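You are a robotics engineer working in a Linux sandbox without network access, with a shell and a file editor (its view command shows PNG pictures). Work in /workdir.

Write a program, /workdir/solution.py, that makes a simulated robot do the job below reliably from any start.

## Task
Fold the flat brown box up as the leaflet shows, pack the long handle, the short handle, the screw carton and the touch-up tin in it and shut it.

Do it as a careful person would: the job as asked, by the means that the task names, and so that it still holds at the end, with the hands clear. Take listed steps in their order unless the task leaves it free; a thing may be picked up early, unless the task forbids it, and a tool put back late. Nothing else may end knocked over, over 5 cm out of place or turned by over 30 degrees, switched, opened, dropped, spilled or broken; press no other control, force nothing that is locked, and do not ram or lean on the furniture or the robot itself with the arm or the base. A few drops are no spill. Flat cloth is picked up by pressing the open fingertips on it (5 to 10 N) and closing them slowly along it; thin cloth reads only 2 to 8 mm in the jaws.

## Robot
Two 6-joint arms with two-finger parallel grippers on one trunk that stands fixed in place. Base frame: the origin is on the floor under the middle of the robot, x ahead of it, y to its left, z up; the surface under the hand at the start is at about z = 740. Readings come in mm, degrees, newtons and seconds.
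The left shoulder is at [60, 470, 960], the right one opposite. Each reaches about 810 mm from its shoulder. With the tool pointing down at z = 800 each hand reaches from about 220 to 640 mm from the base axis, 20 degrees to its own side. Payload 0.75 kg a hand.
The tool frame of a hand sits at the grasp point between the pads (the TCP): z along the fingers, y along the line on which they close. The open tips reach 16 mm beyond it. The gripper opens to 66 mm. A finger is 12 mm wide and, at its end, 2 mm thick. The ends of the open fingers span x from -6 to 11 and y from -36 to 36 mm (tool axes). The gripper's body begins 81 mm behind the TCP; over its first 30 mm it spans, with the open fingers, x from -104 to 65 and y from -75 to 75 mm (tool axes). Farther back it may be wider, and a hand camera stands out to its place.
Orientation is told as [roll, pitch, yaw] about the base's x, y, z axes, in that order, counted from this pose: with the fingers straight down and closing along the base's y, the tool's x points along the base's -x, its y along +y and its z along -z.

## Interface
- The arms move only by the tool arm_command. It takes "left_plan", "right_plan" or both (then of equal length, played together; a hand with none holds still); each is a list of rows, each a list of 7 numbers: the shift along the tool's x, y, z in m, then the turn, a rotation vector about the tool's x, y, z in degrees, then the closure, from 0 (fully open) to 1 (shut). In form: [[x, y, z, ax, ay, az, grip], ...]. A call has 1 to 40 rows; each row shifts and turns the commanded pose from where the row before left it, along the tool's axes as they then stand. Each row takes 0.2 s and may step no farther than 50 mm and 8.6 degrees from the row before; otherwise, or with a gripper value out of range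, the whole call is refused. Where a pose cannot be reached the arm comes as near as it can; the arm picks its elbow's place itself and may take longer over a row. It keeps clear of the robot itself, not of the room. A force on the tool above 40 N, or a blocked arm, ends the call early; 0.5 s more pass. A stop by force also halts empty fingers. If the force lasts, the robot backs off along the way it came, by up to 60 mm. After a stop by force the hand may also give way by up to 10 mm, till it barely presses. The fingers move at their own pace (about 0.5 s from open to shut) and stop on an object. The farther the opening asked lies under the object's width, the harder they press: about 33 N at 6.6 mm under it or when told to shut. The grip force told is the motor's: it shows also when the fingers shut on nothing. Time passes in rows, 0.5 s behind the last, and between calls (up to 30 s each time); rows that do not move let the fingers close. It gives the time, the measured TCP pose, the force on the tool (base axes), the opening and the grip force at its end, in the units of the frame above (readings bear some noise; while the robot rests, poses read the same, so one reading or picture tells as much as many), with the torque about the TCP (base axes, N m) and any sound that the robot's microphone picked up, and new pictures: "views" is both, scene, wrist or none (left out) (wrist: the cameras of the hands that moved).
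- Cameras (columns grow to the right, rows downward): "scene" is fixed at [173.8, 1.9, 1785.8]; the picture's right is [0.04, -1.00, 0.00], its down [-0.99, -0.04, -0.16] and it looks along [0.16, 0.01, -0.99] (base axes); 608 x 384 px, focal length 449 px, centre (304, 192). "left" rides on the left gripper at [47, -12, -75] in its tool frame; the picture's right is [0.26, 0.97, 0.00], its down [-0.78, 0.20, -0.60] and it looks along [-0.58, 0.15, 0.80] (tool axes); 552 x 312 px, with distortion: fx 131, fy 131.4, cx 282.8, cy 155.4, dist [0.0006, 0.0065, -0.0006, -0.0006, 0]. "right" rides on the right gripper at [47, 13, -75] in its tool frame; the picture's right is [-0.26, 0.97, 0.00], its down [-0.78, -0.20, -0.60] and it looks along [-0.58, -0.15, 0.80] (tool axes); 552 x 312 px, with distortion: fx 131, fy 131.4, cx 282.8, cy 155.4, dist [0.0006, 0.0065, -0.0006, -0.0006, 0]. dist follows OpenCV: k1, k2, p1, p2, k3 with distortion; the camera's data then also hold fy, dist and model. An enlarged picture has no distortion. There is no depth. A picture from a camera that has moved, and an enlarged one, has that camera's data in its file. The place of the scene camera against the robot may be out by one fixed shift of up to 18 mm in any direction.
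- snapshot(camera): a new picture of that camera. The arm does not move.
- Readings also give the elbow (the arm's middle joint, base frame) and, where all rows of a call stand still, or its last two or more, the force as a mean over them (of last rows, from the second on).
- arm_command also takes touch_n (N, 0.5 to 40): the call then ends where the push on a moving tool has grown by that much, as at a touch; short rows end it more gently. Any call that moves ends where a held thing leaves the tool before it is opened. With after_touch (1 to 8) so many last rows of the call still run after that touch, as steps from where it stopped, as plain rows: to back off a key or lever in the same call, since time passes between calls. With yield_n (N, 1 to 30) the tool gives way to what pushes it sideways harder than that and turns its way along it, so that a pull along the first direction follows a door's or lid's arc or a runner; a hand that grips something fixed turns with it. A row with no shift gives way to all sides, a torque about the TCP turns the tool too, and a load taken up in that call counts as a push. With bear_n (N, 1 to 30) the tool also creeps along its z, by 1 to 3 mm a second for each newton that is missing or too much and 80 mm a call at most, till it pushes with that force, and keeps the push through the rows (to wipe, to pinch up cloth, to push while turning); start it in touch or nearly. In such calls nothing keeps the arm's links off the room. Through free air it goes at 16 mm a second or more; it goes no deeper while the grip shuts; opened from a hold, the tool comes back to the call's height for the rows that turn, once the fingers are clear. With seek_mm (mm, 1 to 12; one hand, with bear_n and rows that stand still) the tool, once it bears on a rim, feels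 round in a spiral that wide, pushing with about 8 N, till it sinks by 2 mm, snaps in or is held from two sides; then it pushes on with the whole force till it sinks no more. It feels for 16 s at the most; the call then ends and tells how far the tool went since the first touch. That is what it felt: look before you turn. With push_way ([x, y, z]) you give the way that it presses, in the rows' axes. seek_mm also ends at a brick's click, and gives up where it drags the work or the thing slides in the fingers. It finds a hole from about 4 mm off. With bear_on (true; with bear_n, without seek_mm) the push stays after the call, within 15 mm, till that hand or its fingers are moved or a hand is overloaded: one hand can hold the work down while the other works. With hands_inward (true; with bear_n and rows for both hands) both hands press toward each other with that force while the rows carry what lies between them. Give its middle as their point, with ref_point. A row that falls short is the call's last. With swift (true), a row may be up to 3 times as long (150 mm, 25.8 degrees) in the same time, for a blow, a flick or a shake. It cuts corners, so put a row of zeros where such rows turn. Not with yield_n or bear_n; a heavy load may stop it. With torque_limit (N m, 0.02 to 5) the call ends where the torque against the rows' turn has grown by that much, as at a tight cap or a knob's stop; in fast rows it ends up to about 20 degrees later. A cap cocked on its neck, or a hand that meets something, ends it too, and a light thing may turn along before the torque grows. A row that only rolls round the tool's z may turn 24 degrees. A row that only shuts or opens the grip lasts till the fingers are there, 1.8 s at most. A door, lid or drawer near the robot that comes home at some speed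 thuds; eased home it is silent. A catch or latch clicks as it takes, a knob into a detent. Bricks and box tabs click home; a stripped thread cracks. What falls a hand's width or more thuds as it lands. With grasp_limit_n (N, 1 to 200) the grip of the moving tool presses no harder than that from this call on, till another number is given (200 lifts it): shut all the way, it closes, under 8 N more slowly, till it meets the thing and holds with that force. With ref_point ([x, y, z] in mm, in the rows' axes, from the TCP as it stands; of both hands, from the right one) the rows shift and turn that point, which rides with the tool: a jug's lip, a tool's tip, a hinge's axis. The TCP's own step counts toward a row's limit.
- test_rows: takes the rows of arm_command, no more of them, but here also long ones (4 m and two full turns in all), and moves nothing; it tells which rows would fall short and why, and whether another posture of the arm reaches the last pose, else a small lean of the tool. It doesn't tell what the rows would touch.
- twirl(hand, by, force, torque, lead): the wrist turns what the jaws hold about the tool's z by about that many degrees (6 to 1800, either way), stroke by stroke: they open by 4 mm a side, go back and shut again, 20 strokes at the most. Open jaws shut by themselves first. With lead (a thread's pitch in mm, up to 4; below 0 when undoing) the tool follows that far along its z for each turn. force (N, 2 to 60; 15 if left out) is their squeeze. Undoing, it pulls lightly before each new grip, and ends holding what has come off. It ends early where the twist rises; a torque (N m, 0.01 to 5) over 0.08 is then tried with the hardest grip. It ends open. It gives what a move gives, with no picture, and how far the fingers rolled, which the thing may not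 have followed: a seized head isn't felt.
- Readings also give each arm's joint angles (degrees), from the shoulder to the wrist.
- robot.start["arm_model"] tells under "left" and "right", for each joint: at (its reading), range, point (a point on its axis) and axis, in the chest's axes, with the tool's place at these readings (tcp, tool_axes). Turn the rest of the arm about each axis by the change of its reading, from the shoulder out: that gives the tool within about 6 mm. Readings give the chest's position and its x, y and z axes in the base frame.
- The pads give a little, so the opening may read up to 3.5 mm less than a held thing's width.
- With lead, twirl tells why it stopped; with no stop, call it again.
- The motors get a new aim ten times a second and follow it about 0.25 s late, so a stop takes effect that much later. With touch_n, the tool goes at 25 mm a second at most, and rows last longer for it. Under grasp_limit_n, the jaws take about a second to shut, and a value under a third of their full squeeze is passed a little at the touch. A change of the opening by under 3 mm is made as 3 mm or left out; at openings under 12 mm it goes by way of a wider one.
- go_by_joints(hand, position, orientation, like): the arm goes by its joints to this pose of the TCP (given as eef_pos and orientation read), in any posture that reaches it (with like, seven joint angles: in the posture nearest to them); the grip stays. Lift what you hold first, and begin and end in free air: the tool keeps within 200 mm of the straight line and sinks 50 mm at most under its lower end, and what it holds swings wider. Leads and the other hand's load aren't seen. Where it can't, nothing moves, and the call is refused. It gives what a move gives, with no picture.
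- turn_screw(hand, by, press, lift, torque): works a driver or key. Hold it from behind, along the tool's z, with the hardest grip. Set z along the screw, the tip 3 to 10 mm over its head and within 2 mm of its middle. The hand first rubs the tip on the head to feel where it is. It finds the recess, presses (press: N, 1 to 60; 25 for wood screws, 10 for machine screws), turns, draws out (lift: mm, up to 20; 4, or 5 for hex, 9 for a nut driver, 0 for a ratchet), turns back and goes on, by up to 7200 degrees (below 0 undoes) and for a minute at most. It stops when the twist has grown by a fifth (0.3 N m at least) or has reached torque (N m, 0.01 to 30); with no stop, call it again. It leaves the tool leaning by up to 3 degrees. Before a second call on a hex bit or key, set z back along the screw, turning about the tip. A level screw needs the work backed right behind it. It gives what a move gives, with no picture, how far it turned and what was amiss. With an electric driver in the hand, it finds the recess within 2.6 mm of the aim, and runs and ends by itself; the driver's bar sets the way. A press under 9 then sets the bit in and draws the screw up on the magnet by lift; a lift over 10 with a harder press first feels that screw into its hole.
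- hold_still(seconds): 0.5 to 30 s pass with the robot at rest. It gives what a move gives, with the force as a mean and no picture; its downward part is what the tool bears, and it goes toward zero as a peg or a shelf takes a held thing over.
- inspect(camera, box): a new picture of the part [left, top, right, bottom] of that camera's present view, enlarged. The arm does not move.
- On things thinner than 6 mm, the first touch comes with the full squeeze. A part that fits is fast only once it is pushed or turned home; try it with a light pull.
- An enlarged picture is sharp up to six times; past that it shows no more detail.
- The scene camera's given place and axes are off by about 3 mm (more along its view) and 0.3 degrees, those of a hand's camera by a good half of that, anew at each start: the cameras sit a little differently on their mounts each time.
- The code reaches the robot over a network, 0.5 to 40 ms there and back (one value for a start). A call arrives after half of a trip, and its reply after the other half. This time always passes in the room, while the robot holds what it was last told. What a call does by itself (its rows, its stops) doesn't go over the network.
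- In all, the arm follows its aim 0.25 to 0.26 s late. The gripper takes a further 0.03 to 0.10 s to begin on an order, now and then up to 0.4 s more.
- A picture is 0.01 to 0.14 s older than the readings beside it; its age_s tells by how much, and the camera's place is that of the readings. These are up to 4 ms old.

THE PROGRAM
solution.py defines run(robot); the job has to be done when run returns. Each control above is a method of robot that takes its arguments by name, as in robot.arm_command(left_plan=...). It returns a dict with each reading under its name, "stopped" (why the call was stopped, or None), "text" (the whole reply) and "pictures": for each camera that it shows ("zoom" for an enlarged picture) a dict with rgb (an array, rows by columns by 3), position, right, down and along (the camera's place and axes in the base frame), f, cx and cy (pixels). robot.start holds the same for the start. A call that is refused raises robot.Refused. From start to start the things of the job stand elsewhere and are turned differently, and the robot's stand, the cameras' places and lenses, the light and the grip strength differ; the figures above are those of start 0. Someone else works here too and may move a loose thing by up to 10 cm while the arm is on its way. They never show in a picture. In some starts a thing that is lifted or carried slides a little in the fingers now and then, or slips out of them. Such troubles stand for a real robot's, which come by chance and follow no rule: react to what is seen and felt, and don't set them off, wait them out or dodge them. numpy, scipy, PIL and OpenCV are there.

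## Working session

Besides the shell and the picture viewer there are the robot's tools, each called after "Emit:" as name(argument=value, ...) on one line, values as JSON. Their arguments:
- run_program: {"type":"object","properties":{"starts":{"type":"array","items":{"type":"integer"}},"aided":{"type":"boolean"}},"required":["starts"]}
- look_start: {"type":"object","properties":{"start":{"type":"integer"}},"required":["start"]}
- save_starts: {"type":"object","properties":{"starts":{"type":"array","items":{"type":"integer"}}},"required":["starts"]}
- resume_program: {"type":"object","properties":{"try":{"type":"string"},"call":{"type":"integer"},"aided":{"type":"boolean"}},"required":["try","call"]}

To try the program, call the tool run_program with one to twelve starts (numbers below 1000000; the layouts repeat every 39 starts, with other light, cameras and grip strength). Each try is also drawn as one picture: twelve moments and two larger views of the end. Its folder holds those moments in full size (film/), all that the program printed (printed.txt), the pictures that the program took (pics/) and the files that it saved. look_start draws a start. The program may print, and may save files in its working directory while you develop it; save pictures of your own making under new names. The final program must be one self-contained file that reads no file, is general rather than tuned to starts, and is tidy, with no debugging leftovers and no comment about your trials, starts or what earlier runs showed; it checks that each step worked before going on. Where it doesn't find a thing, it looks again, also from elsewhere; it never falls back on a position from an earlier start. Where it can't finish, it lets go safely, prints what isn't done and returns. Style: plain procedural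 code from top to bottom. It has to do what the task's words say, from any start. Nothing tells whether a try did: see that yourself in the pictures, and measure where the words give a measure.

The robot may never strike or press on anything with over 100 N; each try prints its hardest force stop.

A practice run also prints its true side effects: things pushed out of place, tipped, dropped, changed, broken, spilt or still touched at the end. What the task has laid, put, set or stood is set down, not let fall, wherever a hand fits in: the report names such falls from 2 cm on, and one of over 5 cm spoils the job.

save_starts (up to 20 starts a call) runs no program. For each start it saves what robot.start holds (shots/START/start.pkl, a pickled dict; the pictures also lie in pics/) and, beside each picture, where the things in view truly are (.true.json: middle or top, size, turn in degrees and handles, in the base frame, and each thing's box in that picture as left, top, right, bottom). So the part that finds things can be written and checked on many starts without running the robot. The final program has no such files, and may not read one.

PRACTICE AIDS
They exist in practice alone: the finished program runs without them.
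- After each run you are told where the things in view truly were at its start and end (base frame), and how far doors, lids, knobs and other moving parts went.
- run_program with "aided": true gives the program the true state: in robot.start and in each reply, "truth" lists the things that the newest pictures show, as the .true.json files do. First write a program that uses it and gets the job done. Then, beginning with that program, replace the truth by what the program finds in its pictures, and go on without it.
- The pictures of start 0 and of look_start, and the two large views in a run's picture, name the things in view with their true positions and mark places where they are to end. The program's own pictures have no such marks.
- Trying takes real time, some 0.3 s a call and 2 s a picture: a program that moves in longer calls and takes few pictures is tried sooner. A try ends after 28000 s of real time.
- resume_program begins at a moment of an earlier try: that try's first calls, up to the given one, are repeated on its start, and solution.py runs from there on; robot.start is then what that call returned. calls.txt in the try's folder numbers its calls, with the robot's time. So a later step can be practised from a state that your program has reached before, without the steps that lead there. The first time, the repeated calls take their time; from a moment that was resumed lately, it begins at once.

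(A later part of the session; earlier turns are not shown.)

Emit:
run_program(starts=[255,267,268,269,270,271,273,274,275,276,277,278], aided=true)

```text
start 255: the program ran to its end; ended at 1131 s after 459 calls; force stops 0; side effects: none; picture: runs/109_start255/film.png
truly, at the start (base frame, mm): flat brown box middle [433.0, 96.0, 741.0], turned -2.0 degrees; long handle middle [468.0, -127.0, 748.0], turned 0.0 degrees; flat brown box inside top [433.0, 98.0, 743.0], turned -2.0 degrees; short handle middle [387.0, -237.0, 748.0], turned 69.0 degrees; screw carton middle [608.0, -85.0, 750.0], turned -164.0 degrees; touch-up tin middle [466.0, -256.0, 751.0], turned -13.0 degrees; flat brown box left side middle [308.0, 101.0, 741.0], turned to 0.0 degrees (shut 90.0, open 0.0); flat brown box inner wall middle [427.0, -74.0, 741.0], turned to 0.0 degrees (shut 90.0, open 0.0); flat brown box left front ear middle [303.0, -17.0, 741.0], turned to -0.0 degrees (shut 90.0, open 0.0); flat brown box left back ear middle [312.0, 216.0, 741.0], turned to 0.0 degrees (shut 90.0, open 0.0); flat brown box wall top middle [428.0, -47.0, 741.0], turned to -0.0 degrees (shut 90.0, open 0.0); flat brown box front wall middle [429.0, -20.0, 741.0], turned to -0.0 degrees (shut 90.0, open 0.0); flat brown box back wall middle [438.0, 211.0, 741.0], turned to -0.0 degrees (shut 90.0, open 0.0); flat brown box right front ear middle [554.0, -26.0, 741.0], turned to -0.0 degrees (shut 90.0, open 0.0); flat brown box left lid wing middle [326.0, 330.0, 741.0], turned to 0.0 degrees (shut 90.0, open 0.0); flat brown box right side middle [559.0, 91.0, 741.0], turned to 0.0 degrees (shut 90.0, open 0.0)
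truly, at the end (base frame, mm): flat brown box middle [420.0, -67.0, 741.0], turned -3.0 degrees; flat brown box inside top [420.0, -66.0, 743.0], turned -3.0 degrees; flat brown box wall top middle [416.0, -156.0, 790.0], turned to 83.5 degrees (shut 90.0, open 0.0); flat brown box front wall middle [415.0, -159.0, 766.0], turned to 89.4 degrees (shut 90.0, open 0.0); flat brown box lid flap middle [416.0, -148.0, 769.0], turned to 87.5 degrees (shut 90.0, open 0.0); flat brown box inner wall middle [416.0, -152.0, 767.0], turned to 95.6 degrees (shut 90.0, open 0.0); flat brown box right front ear middle [488.0, -159.0, 766.0], turned to 89.6 degrees (shut 90.0, open 0.0); flat brown box lid middle [420.0, -61.0, 789.0], turned to 92.2 degrees (shut 90.0, open 0.0); flat brown box right lid wing middle [514.0, -68.0, 771.0], turned to 97.6 degrees (shut 90.0, open 0.0); flat brown box left lid wing middle [324.0, -59.0, 770.0], turned to 93.4 degrees (shut 90.0, open 0.0); flat brown box right side middle [521.0, -72.0, 766.0], turned to 89.6 degrees (shut 90.0, open 0.0); flat brown box left side middle [319.0, -63.0, 766.0], turned to 91.0 degrees (shut 90.0, open 0.0); flat brown box back wall middle [424.0, 25.0, 766.0], turned to 88.0 degrees (shut 90.0, open 0.0); flat brown box left back ear middle [350.0, 22.0, 765.0], turned to 95.2 degrees (shut 90.0, open 0.0); flat brown box right back ear middle [499.0, 15.0, 766.0], turned to 94.3 degrees (shut 90.0, open 0.0); leaflet middle [805.0, 102.0, 873.0], turned -94.0 degrees
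truly, parts that move: flat brown box left side turns from 90 (shut) to 0 (open) degrees: 0 at the start, 0 to 147.9 on the way, 91 at the end; flat brown box inner wall turns from 90 (shut) to 0 (open) degrees: 0 at the start, 0 to 110.7 on the way, 95.6 at the end; flat brown box left front ear turns from 90 (shut) to 0 (open) degrees: -0 at the start, -26.2 to 156.2 on the way, 89.6 at the end; flat brown box left back ear turns from 90 (shut) to 0 (open) degrees: 0 at the start, -26.5 to 172 on the way, 95.2 at the end; flat brown box wall top turns from 90 (shut) to 0 (open) degrees: -0 at the start, -0 to 87.8 on the way, 83.5 at the end; flat brown box front wall turns from 90 (shut) to 0 (open) degrees: -0 at the start, -0 to 90.6 on the way, 89.4 at the end; flat brown box back wall turns from 90 (shut) to 0 (open) degrees: -0 at the start, -2.4 to 90.7 on the way, 88 at the end; flat brown box right front ear turns from 90 (shut) to 0 (open) degrees: -0 at the start, -19.3 to 150.1 on the way, 89.6 at the end

start 267: the program ran to its end; ended at 1089 s after 478 calls; force stops 0; side effects: none; picture: runs/109_start267/film.png
truly, at the start (base frame, mm): flat brown box middle [372.0, 190.0, 741.0], turned -1.0 degrees; long handle middle [292.0, -52.0, 748.0], turned -8.0 degrees; flat brown box inside top [372.0, 192.0, 743.0], turned -1.0 degrees; short handle middle [396.0, -272.0, 748.0], turned 91.0 degrees; screw carton middle [415.0, -87.0, 750.0], turned -157.0 degrees; touch-up tin middle [397.0, -165.0, 751.0], turned 79.0 degrees; flat brown box front wall middle [370.0, 75.0, 741.0], turned to -0.0 degrees (shut 90.0, open 0.0); flat brown box wall top middle [369.0, 47.0, 741.0], turned to -0.0 degrees (shut 90.0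, open 0.0); flat brown box left front ear middle [244.0, 76.0, 741.0], turned to -0.0 degrees (shut 90.0, open 0.0); flat brown box left side middle [247.0, 193.0, 741.0], turned to 0.0 degrees (shut 90.0, open 0.0); flat brown box inner wall middle [369.0, 20.0, 741.0], turned to 0.0 degrees (shut 90.0, open 0.0); flat brown box back wall middle [375.0, 306.0, 741.0], turned to -0.0 degrees (shut 90.0, open 0.0); flat brown box right front ear middle [495.0, 70.0, 741.0], turned to -0.0 degrees (shut 90.0, open 0.0); flat brown box right side middle [498.0, 188.0, 741.0], turned to 0.0 degrees (shut 90.0, open 0.0); flat brown box left back ear middle [249.0, 308.0, 741.0], turned to 0.0 degrees (shut 90.0, open 0.0); flat brown box right back ear middle [500.0, 303.0, 741.0], turned to 0.0 degrees (shut 90.0, open 0.0)
truly, at the end (base frame, mm): flat brown box middle [389.0, -55.0, 741.0], turned -1.0 degrees; flat brown box inside top [390.0, -53.0, 743.0], turned -1.0 degrees; flat brown box wall top middle [388.0, -143.0, 790.0], turned to 82.9 degrees (shut 90.0, open 0.0); flat brown box front wall middle [388.0, -147.0, 766.0], turned to 89.4 degrees (shut 90.0, open 0.0); flat brown box lid flap middle [388.0, -135.0, 769.0], turned to 87.5 degrees (shut 90.0, open 0.0); flat brown box inner wall middle [388.0, -140.0, 767.0], turned to 96.2 degrees (shut 90.0, open 0.0); flat brown box right front ear middle [460.0, -145.0, 766.0], turned to 89.6 degrees (shut 90.0, open 0.0); flat brown box lid middle [390.0, -48.0, 789.0], turned to 92.3 degrees (shut 90.0, open 0.0); leaflet middle [635.0, 287.0, 873.0], turned -90.0 degrees; flat brown box right lid wing middle [484.0, -53.0, 771.0], turned to 97.9 degrees (shut 90.0, open 0.0); flat brown box left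 lid wing middle [293.0, -50.0, 770.0], turned to 92.6 degrees (shut 90.0, open 0.0); flat brown box right side middle [491.0, -57.0, 766.0], turned to 89.6 degrees (shut 90.0, open 0.0); flat brown box left side middle [289.0, -53.0, 766.0], turned to 91.5 degrees (shut 90.0, open 0.0); flat brown box back wall middle [391.0, 38.0, 766.0], turned to 88.0 degrees (shut 90.0, open 0.0); flat brown box left back ear middle [317.0, 32.0, 765.0], turned to 96.0 degrees (shut 90.0, open 0.0); flat brown box right back ear middle [466.0, 30.0, 766.0], turned to 94.5 degrees (shut 90.0, open 0.0)
truly, parts that move: flat brown box front wall turns from 90 (shut) to 0 (open) degrees: -0 at the start, -0 to 90.6 on the way, 89.4 at the end; flat brown box wall top turns from 90 (shut) to 0 (open) degrees: -0 at the start, -0 to 88 on the way, 82.9 at the end; flat brown box left front ear turns from 90 (shut) to 0 (open) degrees: -0 at the start, -25.5 to 156 on the way, 89.6 at the end; flat brown box left side turns from 90 (shut) to 0 (open) degrees: 0 at the start, 0 to 147.6 on the way, 91.5 at the end; flat brown box inner wall turns from 90 (shut) to 0 (open) degrees: 0 at the start, 0 to 110.4 on the way, 96.2 at the end; flat brown box back wall turns from 90 (shut) to 0 (open) degrees: -0 at the start, -0.5 to 90.7 on the way, 88 at the end; flat brown box right front ear turns from 90 (shut) to 0 (open) degrees: -0 at the start, -26.5 to 147.4 on the way, 89.6 at the end; flat brown box right side turns from 90 (shut) to 0 (open) degrees: 0 at the start, 0 to 145.9 on the way, 89.6 at the end

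start 268: the program ran to its end; ended at 1066 s after 447 calls; force stops 0; side effects: none; picture: runs/109_start268/film.png
truly, at the start (base frame, mm): flat brown box middle [430.0, 191.0, 741.0], turned 3.0 degrees; long handle middle [283.0, -91.0, 748.0], turned 147.0 degrees; flat brown box inside top [430.0, 193.0, 743.0], turned 3.0 degrees; short handle middle [290.0, -247.0, 748.0], turned 153.0 degrees; screw carton middle [411.0, -183.0, 750.0], turned -161.0 degrees; touch-up tin middle [527.0, -86.0, 751.0], turned 66.0 degrees; flat brown box front wall middle [436.0, 76.0, 741.0], turned to -0.0 degrees (shut 90.0, open 0.0); flat brown box left side middle [304.0, 185.0, 741.0], turned to 0.0 degrees (shut 90.0, open 0.0); flat brown box wall top middle [437.0, 48.0, 741.0], turned to -0.0 degrees (shut 90.0, open 0.0); flat brown box left front ear middle [310.0, 68.0, 741.0], turned to -0.0 degrees (shut 90.0, open 0.0); flat brown box inner wall middle [438.0, 22.0, 741.0], turned to 0.0 degrees (shut 90.0, open 0.0); flat brown box back wall middle [424.0, 307.0, 741.0], turned to -0.0 degrees (shut 90.0, open 0.0); flat brown box right side middle [555.0, 198.0, 741.0], turned to 0.0 degrees (shut 90.0, open 0.0); flat brown box left back ear middle [298.0, 300.0, 741.0], turned to 0.0 degrees (shut 90.0, open 0.0); flat brown box right front ear middle [561.0, 80.0, 741.0], turned to -0.0 degrees (shut 90.0, open 0.0); leaflet middle [684.0, 167.0, 873.0], turned -87.0 degrees
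truly, at the end (base frame, mm): flat brown box middle [407.0, -61.0, 741.0], turned -3.0 degrees; flat brown box inside top [407.0, -60.0, 743.0], turned -3.0 degrees; flat brown box wall top middle [403.0, -150.0, 790.0], turned to 87.8 degrees (shut 90.0, open 0.0); flat brown box front wall middle [403.0, -153.0, 766.0], turned to 89.4 degrees (shut 90.0, open 0.0); flat brown box lid flap middle [403.0, -142.0, 770.0], turned to 87.7 degrees (shut 90.0, open 0.0); flat brown box inner wall middle [403.0, -146.0, 766.0], turned to 91.3 degrees (shut 90.0, open 0.0); flat brown box lid middle [407.0, -55.0, 789.0], turned to 92.0 degrees (shut 90.0, open 0.0); flat brown box right lid wing middle [501.0, -62.0, 771.0], turned to 97.9 degrees (shut 90.0, open 0.0); flat brown box right side middle [509.0, -66.0, 766.0], turned to 89.6 degrees (shut 90.0, open 0.0); flat brown box left lid wing middle [311.0, -54.0, 771.0], turned to 92.8 degrees (shut 90.0, open 0.0); flat brown box left side middle [306.0, -57.0, 766.0], turned to 91.5 degrees (shut 90.0, open 0.0); packed carton middle [715.0, -302.0, 890.0], turned -95.0 degrees; flat brown box back wall middle [411.0, 31.0, 766.0], turned to 88.0 degrees (shut 90.0, open 0.0); leaflet middle [684.0, 167.0, 873.0], turned -87.0 degrees; flat brown box left back ear middle [337.0, 27.0, 765.0], turned to 96.6 degrees (shut 90.0, open 0.0); flat brown box right back ear middle [486.0, 21.0, 766.0], turned to 94.8 degrees (shut 90.0, open 0.0)
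truly, parts that move: flat brown box front wall turns from 90 (shut) to 0 (open) degrees: -0 at the start, -0 to 90.6 on the way, 89.4 at the end; flat brown box left side turns from 90 (shut) to 0 (open) degrees: 0 at the start, 0 to 146.9 on the way, 91.5 at the end; flat brown box wall top turns from 90 (shut) to 0 (open) degrees: -0 at the start, -0 to 96.5 on the way, 87.8 at the end; flat brown box left front ear turns from 90 (shut) to 0 (open) degrees: -0 at the start, -23.9 to 158.5 on the way, 89.6 at the end; flat brown box inner wall turns from 90 (shut) to 0 (open) degrees: 0 at the start, 0 to 110 on the way, 91.3 at the end; flat brown box back wall turns from 90 (shut) to 0 (open) degrees: -0 at the start, -0 to 90.8 on the way, 88 at the end; flat brown box right side turns from 90 (shut) to 0 (open) degrees: 0 at the start, 0 to 145.8 on the way, 89.6 at the end; flat brown box left back ear turns from 90 (shut) to 0 (open) degrees: 0 at the start, -24.2 to 172 on the way, 96.6 at the end

start 269: the program ran to its end; ended at 1084 s after 452 calls; force stops 0; side effects: none; picture: runs/109_start269/film.png
truly, at the start (base frame, mm): flat brown box middle [387.0, 275.0, 741.0], turned 16.0 degrees; long handle middle [433.0, -21.0, 748.0], turned -10.0 degrees; flat brown box inside top [387.0, 276.0, 743.0], turned 16.0 degrees; short handle middle [459.0, -157.0, 748.0], turned 136.0 degrees; screw carton middle [573.0, -108.0, 750.0], turned -60.0 degrees; touch-up tin middle [263.0, -241.0, 751.0], turned 63.0 degrees; flat brown box left side middle [266.0, 240.0, 741.0], turned to 0.0 degrees (shut 90.0, open 0.0); flat brown box front wall middle [419.0, 163.0, 741.0], turned to -0.0 degrees (shut 90.0, open 0.0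); flat brown box left front ear middle [299.0, 127.0, 741.0], turned to -0.0 degrees (shut 90.0, open 0.0); flat brown box wall top middle [426.0, 137.0, 741.0], turned to -0.0 degrees (shut 90.0, open 0.0); flat brown box inner wall middle [434.0, 111.0, 741.0], turned to 0.0 degrees (shut 90.0, open 0.0); flat brown box back wall middle [356.0, 386.0, 741.0], turned to -0.0 degrees (shut 90.0, open 0.0); flat brown box left back ear middle [235.0, 351.0, 741.0], turned to 0.0 degrees (shut 90.0, open 0.0); flat brown box right side middle [508.0, 309.0, 741.0], turned to 0.0 degrees (shut 90.0, open 0.0); flat brown box right front ear middle [540.0, 196.0, 741.0], turned to -0.0 degrees (shut 90.0, open 0.0); flat brown box right back ear middle [476.0, 420.0, 741.0], turned to 0.0 degrees (shut 90.0, open 0.0)
truly, at the end (base frame, mm): flat brown box middle [401.0, -53.0, 741.0], turned -3.0 degrees; flat brown box inside top [401.0, -51.0, 743.0], turned -3.0 degrees; flat brown box wall top middle [396.0, -141.0, 790.0], turned to 84.9 degrees (shut 90.0, open 0.0); flat brown box front wall middle [396.0, -144.0, 766.0], turned to 89.4 degrees (shut 90.0, open 0.0); flat brown box lid flap middle [396.0, -133.0, 769.0], turned to 87.5 degrees (shut 90.0, open 0.0); flat brown box inner wall middle [396.0, -137.0, 767.0], turned to 94.2 degrees (shut 90.0, open 0.0); flat brown box right front ear middle [468.0, -145.0, 766.0], turned to 89.6 degrees (shut 90.0, open 0.0); flat brown box lid middle [401.0, -46.0, 789.0], turned to 92.2 degrees (shut 90.0, open 0.0); flat brown box right lid wing middle [495.0, -54.0, 771.0], turned to 98.2 degrees (shut 90.0, open 0.0); flat brown box right side middle [502.0, -58.0, 766.0], turned to 89.6 degrees (shut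 90.0, open 0.0); flat brown box left lid wing middle [305.0, -44.0, 771.0], turned to 93.4 degrees (shut 90.0, open 0.0); flat brown box left side middle [300.0, -47.0, 766.0], turned to 91.1 degrees (shut 90.0, open 0.0); flat brown box back wall middle [406.0, 40.0, 766.0], turned to 88.0 degrees (shut 90.0, open 0.0); leaflet middle [683.0, 233.0, 873.0], turned -84.0 degrees; flat brown box left back ear middle [331.0, 37.0, 765.0], turned to 95.4 degrees (shut 90.0, open 0.0); flat brown box right back ear middle [480.0, 29.0, 766.0], turned to 94.3 degrees (shut 90.0, open 0.0)
truly, parts that move: flat brown box left side turns from 90 (shut) to 0 (open) degrees: 0 at the start, 0 to 147.1 on the way, 91.1 at the end; flat brown box front wall turns from 90 (shut) to 0 (open) degrees: -0 at the start, -0 to 90.6 on the way, 89.4 at the end; flat brown box left front ear turns from 90 (shut) to 0 (open) degrees: -0 at the start, -24.5 to 156.9 on the way, 89.6 at the end; flat brown box wall top turns from 90 (shut) to 0 (open) degrees: -0 at the start, -0 to 92.8 on the way, 84.9 at the end; flat brown box inner wall turns from 90 (shut) to 0 (open) degrees: 0 at the start, 0 to 109.9 on the way, 94.2 at the end; flat brown box back wall turns from 90 (shut) to 0 (open) degrees: -0 at the start, -0.6 to 90.7 on the way, 88 at the end; flat brown box left back ear turns from 90 (shut) to 0 (open) degrees: 0 at the start, -24.8 to 172 on the way, 95.4 at the end; flat brown box right side turns from 90 (shut) to 0 (open) degrees: 0 at the start, -0.1 to 144 on the way, 89.6 at the end

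start 270: the program ran to its end; ended at 1039 s after 446 calls; force stops 0; side effects: none; picture: runs/109_start270/film.png
truly, at the start (base frame, mm): flat brown box middle [401.0, 183.0, 741.0], turned 26.0 degrees; long handle middle [570.0, -100.0, 748.0], turned 102.0 degrees; flat brown box inside top [400.0, 184.0, 743.0], turned 26.0 degrees; short handle middle [486.0, -240.0, 748.0], turned 43.0 degrees; screw carton middle [338.0, -80.0, 750.0], turned -175.0 degrees; touch-up tin middle [300.0, -140.0, 751.0], turned -8.0 degrees; flat brown box left side middle [289.0, 127.0, 741.0], turned to 0.0 degrees (shut 90.0, open 0.0); flat brown box left back ear middle [238.0, 230.0, 741.0], turned to 0.0 degrees (shut 90.0, open 0.0); flat brown box left front ear middle [341.0, 22.0, 741.0], turned to -0.0 degrees (shut 90.0, open 0.0); flat brown box back wall middle [350.0, 287.0, 741.0], turned to -0.0 degrees (shut 90.0, open 0.0); flat brown box front wall middle [453.0, 79.0, 741.0], turned to -0.0 degrees (shut 90.0, open 0.0); flat brown box wall top middle [465.0, 55.0, 741.0], turned to -0.0 degrees (shut 90.0, open 0.0); flat brown box inner wall middle [477.0, 31.0, 741.0], turned to -0.0 degrees (shut 90.0, open 0.0); flat brown box right side middle [514.0, 239.0, 741.0], turned to 0.0 degrees (shut 90.0, open 0.0); flat brown box left lid wing middle [195.0, 337.0, 741.0], turned to 0.0 degrees (shut 90.0, open 0.0); flat brown box lid middle [300.0, 385.0, 741.0], turned to -0.0 degrees (shut 90.0, open 0.0)
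truly, at the end (base frame, mm): flat brown box middle [397.0, -57.0, 741.0], turned -2.0 degrees; flat brown box inside top [397.0, -55.0, 743.0], turned -2.0 degrees; flat brown box wall top middle [393.0, -145.0, 790.0], turned to 84.5 degrees (shut 90.0, open 0.0); flat brown box front wall middle [393.0, -149.0, 766.0], turned to 89.4 degrees (shut 90.0, open 0.0); flat brown box lid flap middle [394.0, -137.0, 769.0], turned to 87.6 degrees (shut 90.0, open 0.0); flat brown box inner wall middle [394.0, -142.0, 767.0], turned to 94.6 degrees (shut 90.0, open 0.0); flat brown box lid middle [397.0, -50.0, 789.0], turned to 92.2 degrees (shut 90.0, open 0.0); flat brown box right lid wing middle [491.0, -57.0, 771.0], turned to 98.2 degrees (shut 90.0, open 0.0); flat brown box right side middle [498.0, -61.0, 766.0], turned to 90.3 degrees (shut 90.0, open 0.0); flat brown box left lid wing middle [301.0, -50.0, 770.0], turned to 93.3 degrees (shut 90.0, open 0.0); flat brown box left side middle [296.0, -53.0, 766.0], turned to 91.5 degrees (shut 90.0, open 0.0); flat brown box back wall middle [401.0, 35.0, 766.0], turned to 88.0 degrees (shut 90.0, open 0.0); flat brown box left back ear middle [327.0, 31.0, 765.0], turned to 96.3 degrees (shut 90.0, open 0.0); flat brown box right back ear middle [475.0, 26.0, 765.0], turned to 94.9 degrees (shut 90.0, open 0.0); leaflet middle [741.0, 127.0, 873.0], turned -85.0 degrees; packed carton middle [815.0, -252.0, 890.0], turned -95.0 degrees
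truly, parts that move: flat brown box left side turns from 90 (shut) to 0 (open) degrees: 0 at the start, 0 to 148.3 on the way, 91.5 at the end; flat brown box left back ear turns from 90 (shut) to 0 (open) degrees: 0 at the start, -27.8 to 172 on the way, 96.3 at the end; flat brown box left front ear turns from 90 (shut) to 0 (open) degrees: -0 at the start, -27.6 to 156.5 on the way, 89.6 at the end; flat brown box back wall turns from 90 (shut) to 0 (open) degrees: -0 at the start, -0 to 90.7 on the way, 88 at the end; flat brown box front wall turns from 90 (shut) to 0 (open) degrees: -0 at the start, -0 to 90.6 on the way, 89.4 at the end; flat brown box wall top turns from 90 (shut) to 0 (open) degrees: -0 at the start, -0 to 91.9 on the way, 84.5 at the end; flat brown box inner wall turns from 90 (shut) to 0 (open) degrees: -0 at the start, -0 to 110.2 on the way, 94.6 at the end; flat brown box right side turns from 90 (shut) to 0 (open) degrees: 0 at the start, 0 to 146 on the way, 90.3 at the end

start 271: the program ran to its end; ended at 1160 s after 499 calls; force stops 0; side effects: none; picture: runs/109_start271/film.png
truly, at the start (base frame, mm): flat brown box middle [263.0, 191.0, 741.0], turned -2.0 degrees; long handle middle [477.0, -98.0, 748.0], turned 52.0 degrees; flat brown box inside top [263.0, 193.0, 743.0], turned -2.0 degrees; short handle middle [260.0, -181.0, 748.0], turned -6.0 degrees; screw carton middle [340.0, -263.0, 750.0], turned 165.0 degrees; touch-up tin middle [266.0, -91.0, 751.0], turned 162.0 degrees; flat brown box right front ear middle [384.0, 69.0, 741.0], turned to -0.0 degrees (shut 90.0, open 0.0); flat brown box front wall middle [259.0, 75.0, 741.0], turned to -0.0 degrees (shut 90.0, open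 0.0); flat brown box right side middle [389.0, 186.0, 741.0], turned to 0.0 degrees (shut 90.0, open 0.0); flat brown box wall top middle [257.0, 48.0, 741.0], turned to -0.0 degrees (shut 90.0, open 0.0); flat brown box inner wall middle [256.0, 21.0, 741.0], turned to 0.0 degrees (shut 90.0, open 0.0); packed carton middle [715.0, -302.0, 890.0], turned -95.0 degrees; flat brown box right back ear middle [393.0, 301.0, 741.0], turned to 0.0 degrees (shut 90.0, open 0.0); flat brown box back wall middle [267.0, 307.0, 741.0], turned to -0.0 degrees (shut 90.0, open 0.0); leaflet middle [630.0, 236.0, 873.0], turned -79.0 degrees; packed carton middle [715.0, -310.0, 790.0], turned -86.0 degrees
truly, at the end (base frame, mm): flat brown box middle [391.0, -64.0, 741.0], turned -1.0 degrees; flat brown box inside top [391.0, -63.0, 743.0], turned -1.0 degrees; flat brown box wall top middle [390.0, -153.0, 790.0], turned to 85.4 degrees (shut 90.0, open 0.0); flat brown box front wall middle [390.0, -156.0, 766.0], turned to 89.4 degrees (shut 90.0, open 0.0); flat brown box lid flap middle [390.0, -145.0, 770.0], turned to 87.9 degrees (shut 90.0, open 0.0); flat brown box inner wall middle [390.0, -149.0, 766.0], turned to 93.8 degrees (shut 90.0, open 0.0); flat brown box lid middle [391.0, -58.0, 790.0], turned to 91.9 degrees (shut 90.0, open 0.0); leaflet middle [637.0, 236.0, 873.0], turned -80.0 degrees; flat brown box left lid wing middle [296.0, -59.0, 771.0], turned to 93.6 degrees (shut 90.0, open 0.0); flat brown box right lid wing middle [486.0, -63.0, 771.0], turned to 98.2 degrees (shut 90.0, open 0.0); flat brown box left side middle [290.0, -63.0, 766.0], turned to 91.5 degrees (shut 90.0, open 0.0); flat brown box right side middle [493.0, -66.0,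 766.0], turned to 89.6 degrees (shut 90.0, open 0.0); flat brown box back wall middle [393.0, 28.0, 766.0], turned to 88.0 degrees (shut 90.0, open 0.0); flat brown box left back ear middle [319.0, 22.0, 765.0], turned to 96.4 degrees (shut 90.0, open 0.0); flat brown box right back ear middle [468.0, 20.0, 766.0], turned to 94.5 degrees (shut 90.0, open 0.0); packed carton middle [715.0, -302.0, 890.0], turned -95.0 degrees
truly, parts that move: flat brown box right front ear turns from 90 (shut) to 0 (open) degrees: -0 at the start, -12.7 to 145.7 on the way, 89.6 at the end; flat brown box front wall turns from 90 (shut) to 0 (open) degrees: -0 at the start, -0 to 90.6 on the way, 89.4 at the end; flat brown box right side turns from 90 (shut) to 0 (open) degrees: 0 at the start, 0 to 142.3 on the way, 89.6 at the end; flat brown box wall top turns from 90 (shut) to 0 (open) degrees: -0 at the start, -0 to 98.3 on the way, 85.4 at the end; flat brown box inner wall turns from 90 (shut) to 0 (open) degrees: 0 at the start, 0 to 109.8 on the way, 93.8 at the end; flat brown box right back ear turns from 90 (shut) to 0 (open) degrees: 0 at the start, -13 to 172 on the way, 94.5 at the end; flat brown box back wall turns from 90 (shut) to 0 (open) degrees: -0 at the start, -0.9 to 90.7 on the way, 88 at the end; flat brown box lid turns from 90 (shut) to 0 (open) degrees: 0 at the start, -2.2 to 91.9 on the way, 91.9 at the end

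start 273: the program ran to its end; ended at 1033 s after 437 calls; force stops 0; side effects: none; picture: runs/109_start273/film.png
truly, at the start (base frame, mm): flat brown box middle [444.0, 77.0, 741.0], turned -7.0 degrees; long handle middle [564.0, -198.0, 748.0], turned 90.0 degrees; flat brown box inside top [444.0, 79.0, 743.0], turned -7.0 degrees; short handle middle [334.0, -157.0, 748.0], turned -140.0 degrees; screw carton middle [468.0, -229.0, 750.0], turned 77.0 degrees; touch-up tin middle [293.0, -296.0, 751.0], turned 133.0 degrees; flat brown box left side middle [319.0, 93.0, 741.0], turned to 0.0 degrees (shut 90.0, open 0.0); flat brown box left front ear middle [304.0, -23.0, 741.0], turned to 0.0 degrees (shut 90.0, open 0.0); flat brown box inner wall middle [422.0, -91.0, 742.0], turned to 0.0 degrees (shut 90.0, open 0.0); flat brown box front wall middle [429.0, -38.0, 742.0], turned to 0.0 degrees (shut 90.0, open 0.0); flat brown box wall top middle [426.0, -65.0, 742.0], turned to 0.0 degrees (shut 90.0, open 0.0); flat brown box left back ear middle [334.0, 207.0, 741.0], turned to 0.0 degrees (shut 90.0, open 0.0); flat brown box back wall middle [458.0, 192.0, 741.0], turned to 0.0 degrees (shut 90.0, open 0.0); flat brown box right side middle [568.0, 62.0, 741.0], turned to 0.0 degrees (shut 90.0, open 0.0); flat brown box right front ear middle [553.0, -55.0, 742.0], turned to -0.0 degrees (shut 90.0, open 0.0); flat brown box left lid wing middle [358.0, 320.0, 741.0], turned to 0.0 degrees (shut 90.0, open 0.0)
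truly, at the end (base frame, mm): flat brown box middle [404.0, -64.0, 741.0], turned -4.0 degrees; flat brown box inside top [404.0, -62.0, 743.0], turned -4.0 degrees; flat brown box wall top middle [398.0, -152.0, 790.0], turned to 85.0 degrees (shut 90.0, open 0.0); flat brown box front wall middle [398.0, -155.0, 766.0], turned to 89.4 degrees (shut 90.0, open 0.0); flat brown box lid flap middle [398.0, -144.0, 770.0], turned to 87.6 degrees (shut 90.0, open 0.0); flat brown box inner wall middle [398.0, -148.0, 767.0], turned to 94.1 degrees (shut 90.0, open 0.0); flat brown box lid middle [404.0, -57.0, 789.0], turned to 92.1 degrees (shut 90.0, open 0.0); flat brown box right lid wing middle [498.0, -66.0, 771.0], turned to 98.0 degrees (shut 90.0, open 0.0); flat brown box right side middle [505.0, -70.0, 766.0], turned to 89.6 degrees (shut 90.0, open 0.0); flat brown box left lid wing middle [308.0, -54.0, 771.0], turned to 92.8 degrees (shut 90.0, open 0.0); flat brown box left side middle [303.0, -57.0, 766.0], turned to 91.5 degrees (shut 90.0, open 0.0); flat brown box back wall middle [410.0, 29.0, 766.0], turned to 87.9 degrees (shut 90.0, open 0.0); flat brown box left back ear middle [335.0, 27.0, 765.0], turned to 95.6 degrees (shut 90.0, open 0.0); flat brown box right back ear middle [484.0, 17.0, 766.0], turned to 94.1 degrees (shut 90.0, open 0.0); leaflet middle [697.0, 115.0, 873.0], turned -93.0 degrees; packed carton middle [815.0, -352.0, 890.0], turned -95.0 degrees
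truly, parts that move: flat brown box left side turns from 90 (shut) to 0 (open) degrees: 0 at the start, 0 to 147 on the way, 91.5 at the end; flat brown box left front ear turns from 90 (shut) to 0 (open) degrees: 0 at the start, -24.2 to 153.5 on the way, 89.6 at the end; flat brown box inner wall turns from 90 (shut) to 0 (open) degrees: 0 at the start, 0 to 109.3 on the way, 94.1 at the end; flat brown box front wall turns from 90 (shut) to 0 (open) degrees: 0 at the start, 0 to 90.6 on the way, 89.4 at the end; flat brown box wall top turns from 90 (shut) to 0 (open) degrees: 0 at the start, 0 to 95.3 on the way, 85 at the end; flat brown box left back ear turns from 90 (shut) to 0 (open) degrees: 0 at the start, -24.5 to 172 on the way, 95.6 at the end; flat brown box back wall turns from 90 (shut) to 0 (open) degrees: 0 at the start, -0.9 to 90.7 on the way, 87.9 at the end; flat brown box right side turns from 90 (shut) to 0 (open) degrees: 0 at the start, 0 to 146.6 on the way, 89.6 at the end

start 274: the program ran to its end; ended at 1029 s after 443 calls; force stops 0; side effects: none; picture: runs/109_start274/film.png
truly, at the start (base frame, mm): flat brown box middle [360.0, 67.0, 741.0], turned 13.0 degrees; long handle middle [377.0, -172.0, 748.0], turned -3.0 degrees; flat brown box inside top [359.0, 69.0, 743.0], turned 13.0 degrees; short handle middle [263.0, -312.0, 748.0], turned -173.0 degrees; screw carton middle [566.0, -366.0, 750.0], turned 166.0 degrees; touch-up tin middle [467.0, -242.0, 751.0], turned -77.0 degrees; flat brown box front wall middle [386.0, -46.0, 741.0], turned to -0.0 degrees (shut 90.0, open 0.0); flat brown box left side middle [237.0, 38.0, 741.0], turned to 0.0 degrees (shut 90.0, open 0.0); flat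 brown box back wall middle [333.0, 180.0, 741.0], turned to -0.0 degrees (shut 90.0, open 0.0); flat brown box right side middle [482.0, 96.0, 741.0], turned to 0.0 degrees (shut 90.0, open 0.0); flat brown box wall top middle [393.0, -72.0, 741.0], turned to -0.0 degrees (shut 90.0, open 0.0); flat brown box left front ear middle [264.0, -76.0, 741.0], turned to -0.0 degrees (shut 90.0, open 0.0); flat brown box inner wall middle [399.0, -98.0, 741.0], turned to 0.0 degrees (shut 90.0, open 0.0); flat brown box left back ear middle [211.0, 150.0, 741.0], turned to 0.0 degrees (shut 90.0, open 0.0); flat brown box right front ear middle [509.0, -18.0, 741.0], turned to -0.0 degrees (shut 90.0, open 0.0); flat brown box right back ear middle [455.0, 208.0, 741.0], turned to 0.0 degrees (shut 90.0, open 0.0)
truly, at the end (base frame, mm): flat brown box middle [403.0, -64.0, 741.0], turned -4.0 degrees; flat brown box inside top [403.0, -62.0, 743.0], turned -4.0 degrees; touch-up tin middle [459.0, -89.0, 754.0], turned -86.0 degrees; flat brown box wall top middle [397.0, -152.0, 790.0], turned to 83.3 degrees (shut 90.0, open 0.0); flat brown box front wall middle [397.0, -156.0, 766.0], turned to 89.4 degrees (shut 90.0, open 0.0); flat brown box lid flap middle [398.0, -144.0, 769.0], turned to 87.7 degrees (shut 90.0, open 0.0); flat brown box inner wall middle [397.0, -149.0, 767.0], turned to 95.8 degrees (shut 90.0, open 0.0); flat brown box lid middle [404.0, -58.0, 789.0], turned to 92.1 degrees (shut 90.0, open 0.0); flat brown box right lid wing middle [498.0, -67.0, 771.0], turned to 97.8 degrees (shut 90.0, open 0.0); flat brown box right side middle [505.0, -71.0, 766.0], turned to 89.6 degrees (shut 90.0, open 0.0); flat brown box left lid wing middle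 [308.0, -54.0, 771.0], turned to 93.0 degrees (shut 90.0, open 0.0); flat brown box left side middle [303.0, -57.0, 766.0], turned to 91.5 degrees (shut 90.0, open 0.0); flat brown box back wall middle [410.0, 28.0, 766.0], turned to 88.1 degrees (shut 90.0, open 0.0); flat brown box left back ear middle [335.0, 26.0, 765.0], turned to 96.9 degrees (shut 90.0, open 0.0); flat brown box right back ear middle [484.0, 16.0, 766.0], turned to 95.1 degrees (shut 90.0, open 0.0); leaflet middle [708.0, 149.0, 873.0], turned -94.0 degrees
truly, parts that move: flat brown box front wall turns from 90 (shut) to 0 (open) degrees: -0 at the start, -0 to 90.6 on the way, 89.4 at the end; flat brown box left side turns from 90 (shut) to 0 (open) degrees: 0 at the start, 0 to 148.8 on the way, 91.5 at the end; flat brown box back wall turns from 90 (shut) to 0 (open) degrees: -0 at the start, -3.4 to 90.8 on the way, 88.1 at the end; flat brown box right side turns from 90 (shut) to 0 (open) degrees: 0 at the start, 0 to 146.9 on the way, 89.6 at the end; flat brown box wall top turns from 90 (shut) to 0 (open) degrees: -0 at the start, -0 to 86.3 on the way, 83.3 at the end; flat brown box left front ear turns from 90 (shut) to 0 (open) degrees: -0 at the start, -28.4 to 156.4 on the way, 89.6 at the end; flat brown box inner wall turns from 90 (shut) to 0 (open) degrees: 0 at the start, 0 to 111.3 on the way, 95.8 at the end; flat brown box left back ear turns from 90 (shut) to 0 (open) degrees: 0 at the start, -28.6 to 172 on the way, 96.9 at the end

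start 275: the program ran to its end; ended at 1028 s after 430 calls; force stops 0; side effects: none; picture: runs/109_start275/film.png
truly, at the start (base frame, mm): flat brown box middle [300.0, 78.0, 741.0], turned -3.0 degrees; long handle middle [261.0, -157.0, 748.0], turned -3.0 degrees; flat brown box inside top [300.0, 79.0, 743.0], turned -3.0 degrees; short handle middle [400.0, -165.0, 748.0], turned 141.0 degrees; screw carton middle [312.0, -252.0, 750.0], turned 0.0 degrees; touch-up tin middle [495.0, -288.0, 751.0], turned -70.0 degrees; packed carton middle [715.0, -352.0, 890.0], turned -95.0 degrees; flat brown box front wall middle [294.0, -38.0, 741.0], turned to -0.0 degrees (shut 90.0, open 0.0); flat brown box left side middle [174.0, 85.0, 741.0], turned to 0.0 degrees (shut 90.0, open 0.0); flat brown box wall top middle [292.0, -65.0, 741.0], turned to -0.0 degrees (shut 90.0, open 0.0); flat brown box back wall middle [306.0, 193.0, 741.0], turned to -0.0 degrees (shut 90.0, open 0.0); flat brown box right side middle [425.0, 71.0, 741.0], turned to 0.0 degrees (shut 90.0, open 0.0); flat brown box left front ear middle [168.0, -33.0, 742.0], turned to -0.0 degrees (shut 90.0, open 0.0); flat brown box inner wall middle [291.0, -92.0, 741.0], turned to -0.0 degrees (shut 90.0, open 0.0); flat brown box right front ear middle [419.0, -46.0, 741.0], turned to 0.0 degrees (shut 90.0, open 0.0); packed carton middle [715.0, -360.0, 790.0], turned -86.0 degrees
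truly, at the end (base frame, mm): flat brown box middle [402.0, -59.0, 741.0], turned -4.0 degrees; flat brown box inside top [402.0, -57.0, 743.0], turned -4.0 degrees; short handle middle [374.0, -54.0, 751.0], turned -4.0 degrees; flat brown box wall top middle [396.0, -147.0, 790.0], turned to 81.9 degrees (shut 90.0, open 0.0); flat brown box front wall middle [396.0, -150.0, 766.0], turned to 89.5 degrees (shut 90.0, open 0.0); flat brown box lid flap middle [397.0, -139.0, 770.0], turned to 87.9 degrees (shut 90.0, open 0.0); flat brown box inner wall middle [396.0, -143.0, 767.0], turned to 97.1 degrees (shut 90.0, open 0.0); flat brown box lid middle [403.0, -52.0, 790.0], turned to 91.9 degrees (shut 90.0, open 0.0); flat brown box right lid wing middle [497.0, -62.0, 771.0], turned to 98.3 degrees (shut 90.0, open 0.0); flat brown box right side middle [504.0, -66.0, 766.0], turned to 89.6 degrees (shut 90.0, open 0.0); flat brown box left lid wing middle [307.0, -49.0, 771.0], turned to 92.5 degrees (shut 90.0, open 0.0); flat brown box left side middle [302.0, -52.0, 766.0], turned to 91.5 degrees (shut 90.0, open 0.0); flat brown box back wall middle [409.0, 34.0, 766.0], turned to 88.0 degrees (shut 90.0, open 0.0); flat brown box left back ear middle [334.0, 31.0, 765.0], turned to 96.6 degrees (shut 90.0, open 0.0); flat brown box right back ear middle [483.0, 22.0, 766.0], turned to 94.9 degrees (shut 90.0, open 0.0); packed carton middle [715.0, -352.0, 890.0], turned -95.0 degrees
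truly, parts that move: flat brown box front wall turns from 90 (shut) to 0 (open) degrees: -0 at the start, -0 to 90.6 on the way, 89.5 at the end; flat brown box left side turns from 90 (shut) to 0 (open) degrees: 0 at the start, 0 to 147.8 on the way, 91.5 at the end; flat brown box wall top turns from 90 (shut) to 0 (open) degrees: -0 at the start, -0 to 87.9 on the way, 81.9 at the end; flat brown box back wall turns from 90 (shut) to 0 (open) degrees: -0 at the start, -1.4 to 90.8 on the way, 88 at the end; flat brown box right side turns from 90 (shut) to 0 (open) degrees: 0 at the start, 0 to 146.3 on the way, 89.6 at the end; flat brown box left front ear turns from 90 (shut) to 0 (open) degrees: -0 at the start, -26.1 to 157.6 on the way, 89.6 at the end; flat brown box inner wall turns from 90 (shut) to 0 (open) degrees: -0 at the start, -0 to 111.2 on the way, 97.1 at the end; flat brown box right front ear turns from 90 (shut) to 0 (open) degrees: 0 at the start, -22.2 to 151.1 on the way, 89.6 at the end

start 276: the program ran to its end; ended at 0 s after 0 calls; force stops 0; side effects: none; picture: runs/109_start276/film.png
truly, at the start (base frame, mm): flat brown box middle [390.0, 8.0, 741.0], turned -2.0 degrees; long handle middle [390.0, -291.0, 748.0], turned 86.0 degrees; flat brown box inside top [390.0, 10.0, 743.0], turned -2.0 degrees; short handle middle [464.0, -269.0, 748.0], turned -97.0 degrees; screw carton middle [571.0, -197.0, 750.0], turned -23.0 degrees; touch-up tin middle [543.0, -325.0, 751.0], turned 74.0 degrees; flat brown box left side middle [264.0, 12.0, 741.0], turned to 0.0 degrees (shut 90.0, open 0.0); flat brown box front wall middle [386.0, -108.0, 741.0], turned to -0.0 degrees (shut 90.0, open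 0.0); flat brown box back wall middle [393.0, 124.0, 741.0], turned to -0.0 degrees (shut 90.0, open 0.0); flat brown box left front ear middle [260.0, -105.0, 741.0], turned to -0.0 degrees (shut 90.0, open 0.0); flat brown box wall top middle [385.0, -135.0, 741.0], turned to -0.0 degrees (shut 90.0, open 0.0); flat brown box left back ear middle [268.0, 127.0, 741.0], turned to 0.0 degrees (shut 90.0, open 0.0); flat brown box inner wall middle [384.0, -162.0, 741.0], turned to 0.0 degrees (shut 90.0, open 0.0); flat brown box right side middle [515.0, 4.0, 741.0], turned to 0.0 degrees (shut 90.0, open 0.0); flat brown box right front ear middle [511.0, -113.0, 741.0], turned to -0.0 degrees (shut 90.0, open 0.0); flat brown box right back ear middle [519.0, 119.0, 741.0], turned to 0.0 degrees (shut 90.0, open 0.0)
truly, at the end (base frame, mm): flat brown box middle [390.0, 8.0, 741.0], turned -2.0 degrees; long handle middle [390.0, -291.0, 748.0], turned 86.0 degrees; flat brown box inside top [390.0, 10.0, 743.0], turned -2.0 degrees; short handle middle [464.0, -269.0, 748.0], turned -97.0 degrees; screw carton middle [571.0, -197.0, 750.0], turned -23.0 degrees; touch-up tin middle [543.0, -325.0, 751.0], turned 74.0 degrees; flat brown box left side middle [264.0, 12.0, 741.0], turned to 0.0 degrees (shut 90.0, open 0.0); flat brown box front wall middle [386.0, -108.0, 741.0], turned to -0.0 degrees (shut 90.0, open 0.0); flat brown box back wall middle [393.0, 124.0, 741.0], turned to -0.0 degrees (shut 90.0, open 0.0); flat brown box left front ear middle [260.0, -105.0, 741.0], turned to -0.0 degrees (shut 90.0, open 0.0); flat brown box wall top middle [385.0, -135.0, 741.0], turned to -0.0 degrees (shut 90.0, open 0.0); flat brown box left back ear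 middle [268.0, 127.0, 741.0], turned to 0.0 degrees (shut 90.0, open 0.0); flat brown box inner wall middle [384.0, -162.0, 741.0], turned to 0.0 degrees (shut 90.0, open 0.0); flat brown box right side middle [515.0, 4.0, 741.0], turned to 0.0 degrees (shut 90.0, open 0.0); flat brown box right front ear middle [511.0, -113.0, 741.0], turned to -0.0 degrees (shut 90.0, open 0.0); flat brown box right back ear middle [519.0, 119.0, 741.0], turned to 0.0 degrees (shut 90.0, open 0.0)
truly, parts that move: flat brown box left side turns from 90 (shut) to 0 (open) degrees: 0 at the start, 0 to 0 on the way, 0 at the end; flat brown box front wall turns from 90 (shut) to 0 (open) degrees: -0 at the start, -0 to -0 on the way, -0 at the end; flat brown box back wall turns from 90 (shut) to 0 (open) degrees: -0 at the start, -0 to -0 on the way, -0 at the end; flat brown box left front ear turns from 90 (shut) to 0 (open) degrees: -0 at the start, -0 to -0 on the way, -0 at the end; flat brown box wall top turns from 90 (shut) to 0 (open) degrees: -0 at the start, -0 to -0 on the way, -0 at the end; flat brown box left back ear turns from 90 (shut) to 0 (open) degrees: 0 at the start, 0 to 0 on the way, 0 at the end; flat brown box inner wall turns from 90 (shut) to 0 (open) degrees: 0 at the start, 0 to 0 on the way, 0 at the end; flat brown box right side turns from 90 (shut) to 0 (open) degrees: 0 at the start, 0 to 0 on the way, 0 at the end

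start 277: the program ran to its end; ended at 1052 s after 463 calls; force stops 0; side effects: none; picture: runs/109_start277/film.png
truly, at the start (base frame, mm): flat brown box middle [359.0, 158.0, 741.0], turned -4.0 degrees; long handle middle [402.0, -208.0, 748.0], turned -148.0 degrees; flat brown box inside top [359.0, 160.0, 743.0], turned -4.0 degrees; short handle middle [524.0, -124.0, 748.0], turned 98.0 degrees; screw carton middle [255.0, -253.0, 750.0], turned 111.0 degrees; touch-up tin middle [391.0, -83.0, 751.0], turned -168.0 degrees; flat brown box front wall middle [351.0, 43.0, 741.0], turned to -0.0 degrees (shut 90.0, open 0.0); flat brown box left side middle [233.0, 167.0, 741.0], turned to 0.0 degrees (shut 90.0, open 0.0); flat brown box wall top middle [349.0, 16.0, 741.0], turned to -0.0 degrees (shut 90.0, open 0.0); flat brown box left front ear middle [226.0, 50.0, 741.0], turned to -0.0 degrees (shut 90.0, open 0.0); flat brown box back wall middle [367.0, 274.0, 741.0], turned to -0.0 degrees (shut 90.0, open 0.0); flat brown box inner wall middle [347.0, -11.0, 741.0], turned to 0.0 degrees (shut 90.0, open 0.0); flat brown box right side middle [484.0, 150.0, 741.0], turned to 0.0 degrees (shut 90.0, open 0.0); flat brown box left back ear middle [241.0, 282.0, 741.0], turned to 0.0 degrees (shut 90.0, open 0.0); flat brown box right front ear middle [476.0, 33.0, 741.0], turned to -0.0 degrees (shut 90.0, open 0.0); flat brown box right back ear middle [492.0, 265.0, 741.0], turned to 0.0 degrees (shut 90.0, open 0.0)
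truly, at the end (base frame, mm): flat brown box middle [398.0, -58.0, 741.0], turned -2.0 degrees; flat brown box inside top [398.0, -57.0, 743.0], turned -2.0 degrees; flat brown box wall top middle [394.0, -147.0, 790.0], turned to 84.5 degrees (shut 90.0, open 0.0); flat brown box front wall middle [394.0, -150.0, 766.0], turned to 89.4 degrees (shut 90.0, open 0.0); flat brown box lid flap middle [394.0, -139.0, 770.0], turned to 87.7 degrees (shut 90.0, open 0.0); flat brown box inner wall middle [394.0, -143.0, 767.0], turned to 94.6 degrees (shut 90.0, open 0.0); flat brown box lid middle [398.0, -52.0, 789.0], turned to 92.1 degrees (shut 90.0, open 0.0); flat brown box right lid wing middle [492.0, -59.0, 771.0], turned to 98.1 degrees (shut 90.0, open 0.0); flat brown box left lid wing middle [302.0, -51.0, 771.0], turned to 92.0 degrees (shut 90.0, open 0.0); flat brown box right side middle [499.0, -63.0, 766.0], turned to 89.6 degrees (shut 90.0, open 0.0); flat brown box left side middle [297.0, -54.0, 766.0], turned to 91.5 degrees (shut 90.0, open 0.0); leaflet middle [653.0, 184.0, 873.0], turned -90.0 degrees; flat brown box back wall middle [402.0, 34.0, 766.0], turned to 88.0 degrees (shut 90.0, open 0.0); flat brown box left back ear middle [328.0, 30.0, 765.0], turned to 96.4 degrees (shut 90.0, open 0.0); flat brown box right back ear middle [476.0, 24.0, 766.0], turned to 94.8 degrees (shut 90.0, open 0.0); packed carton middle [765.0, -352.0, 890.0], turned -95.0 degrees
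truly, parts that move: flat brown box front wall turns from 90 (shut) to 0 (open) degrees: -0 at the start, -0 to 90.6 on the way, 89.4 at the end; flat brown box left side turns from 90 (shut) to 0 (open) degrees: 0 at the start, 0 to 148 on the way, 91.5 at the end; flat brown box wall top turns from 90 (shut) to 0 (open) degrees: -0 at the start, -0 to 88.2 on the way, 84.5 at the end; flat brown box left front ear turns from 90 (shut) to 0 (open) degrees: -0 at the start, -26.8 to 158.2 on the way, 89.6 at the end; flat brown box back wall turns from 90 (shut) to 0 (open) degrees: -0 at the start, -1.8 to 90.8 on the way, 88 at the end; flat brown box inner wall turns from 90 (shut) to 0 (open) degrees: 0 at the start, 0 to 111.2 on the way, 94.6 at the end; flat brown box right side turns from 90 (shut) to 0 (open) degrees: 0 at the start, 0 to 147.9 on the way, 89.6 at the end; flat brown box left back ear turns from 90 (shut) to 0 (open) degrees: 0 at the start, -27.1 to 172 on the way, 96.4 at the end

start 278: the program ran to its end; ended at 1113 s after 461 calls; force stops 0; side effects: none; picture: runs/109_start278/film.png
truly, at the start (base frame, mm): flat brown box middle [387.0, 150.0, 741.0], turned -11.0 degrees; long handle middle [363.0, -80.0, 748.0], turned 174.0 degrees; flat brown box inside top [388.0, 152.0, 743.0], turned -11.0 degrees; short handle middle [400.0, -178.0, 748.0], turned -88.0 degrees; screw carton middle [573.0, -2.0, 750.0], turned -25.0 degrees; touch-up tin middle [546.0, -143.0, 751.0], turned 180.0 degrees; flat brown box left side middle [264.0, 174.0, 741.0], turned to 0.0 degrees (shut 90.0, open 0.0); flat brown box front wall middle [366.0, 37.0, 741.0], turned to -0.0 degrees (shut 90.0, open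 0.0); flat brown box left front ear middle [242.0, 58.0, 741.0], turned to -0.0 degrees (shut 90.0, open 0.0); flat brown box wall top middle [361.0, 10.0, 741.0], turned to -0.0 degrees (shut 90.0, open 0.0); flat brown box inner wall middle [356.0, -17.0, 741.0], turned to 0.0 degrees (shut 90.0, open 0.0); flat brown box back wall middle [409.0, 264.0, 741.0], turned to -0.0 degrees (shut 90.0, open 0.0); flat brown box left back ear middle [285.0, 287.0, 741.0], turned to 0.0 degrees (shut 90.0, open 0.0); flat brown box right side middle [511.0, 127.0, 741.0], turned to 0.0 degrees (shut 90.0, open 0.0); flat brown box right front ear middle [489.0, 12.0, 741.0], turned to -0.0 degrees (shut 90.0, open 0.0); flat brown box right back ear middle [532.0, 241.0, 741.0], turned to 0.0 degrees (shut 90.0, open 0.0)
truly, at the end (base frame, mm): flat brown box middle [400.0, -60.0, 741.0], turned -4.0 degrees; flat brown box inside top [400.0, -59.0, 743.0], turned -4.0 degrees; short handle middle [370.0, -57.0, 751.0], turned -4.0 degrees; flat brown box wall top middle [395.0, -149.0, 790.0], turned to 87.5 degrees (shut 90.0, open 0.0); flat brown box front wall middle [394.0, -152.0, 766.0], turned to 89.4 degrees (shut 90.0, open 0.0); flat brown box lid flap middle [395.0, -141.0, 768.0], turned to 87.3 degrees (shut 90.0, open 0.0); flat brown box inner wall middle [395.0, -145.0, 766.0], turned to 91.6 degrees (shut 90.0, open 0.0); flat brown box lid middle [401.0, -54.0, 789.0], turned to 92.5 degrees (shut 90.0, open 0.0); flat brown box right lid wing middle [494.0, -63.0, 770.0], turned to 98.2 degrees (shut 90.0, open 0.0); flat brown box right side middle [502.0, -67.0, 766.0], turned to 89.6 degrees (shut 90.0, open 0.0); flat brown box left lid wing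 middle [305.0, -51.0, 770.0], turned to 93.4 degrees (shut 90.0, open 0.0); flat brown box left side middle [299.0, -54.0, 766.0], turned to 91.4 degrees (shut 90.0, open 0.0); flat brown box back wall middle [406.0, 32.0, 766.0], turned to 88.0 degrees (shut 90.0, open 0.0); flat brown box left back ear middle [332.0, 30.0, 765.0], turned to 96.2 degrees (shut 90.0, open 0.0); flat brown box right back ear middle [480.0, 21.0, 766.0], turned to 94.6 degrees (shut 90.0, open 0.0); packed carton middle [815.0, -302.0, 890.0], turned -95.0 degrees
truly, parts that move: flat brown box left side turns from 90 (shut) to 0 (open) degrees: 0 at the start, 0 to 148.9 on the way, 91.4 at the end; flat brown box front wall turns from 90 (shut) to 0 (open) degrees: -0 at the start, -0 to 90.5 on the way, 89.4 at the end; flat brown box left front ear turns from 90 (shut) to 0 (open) degrees: -0 at the start, -28.6 to 157.7 on the way, 89.6 at the end; flat brown box wall top turns from 90 (shut) to 0 (open) degrees: -0 at the start, -0 to 96.1 on the way, 87.5 at the end; flat brown box inner wall turns from 90 (shut) to 0 (open) degrees: 0 at the start, 0 to 110.2 on the way, 91.6 at the end; flat brown box back wall turns from 90 (shut) to 0 (open) degrees: -0 at the start, -2.2 to 90.7 on the way, 88 at the end; flat brown box left back ear turns from 90 (shut) to 0 (open) degrees: 0 at the start, -28.8 to 172 on the way, 96.2 at the end; flat brown box right side turns from 90 (shut) to 0 (open) degrees: 0 at the start, 0 to 155 on the way, 89.6 at the end
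```

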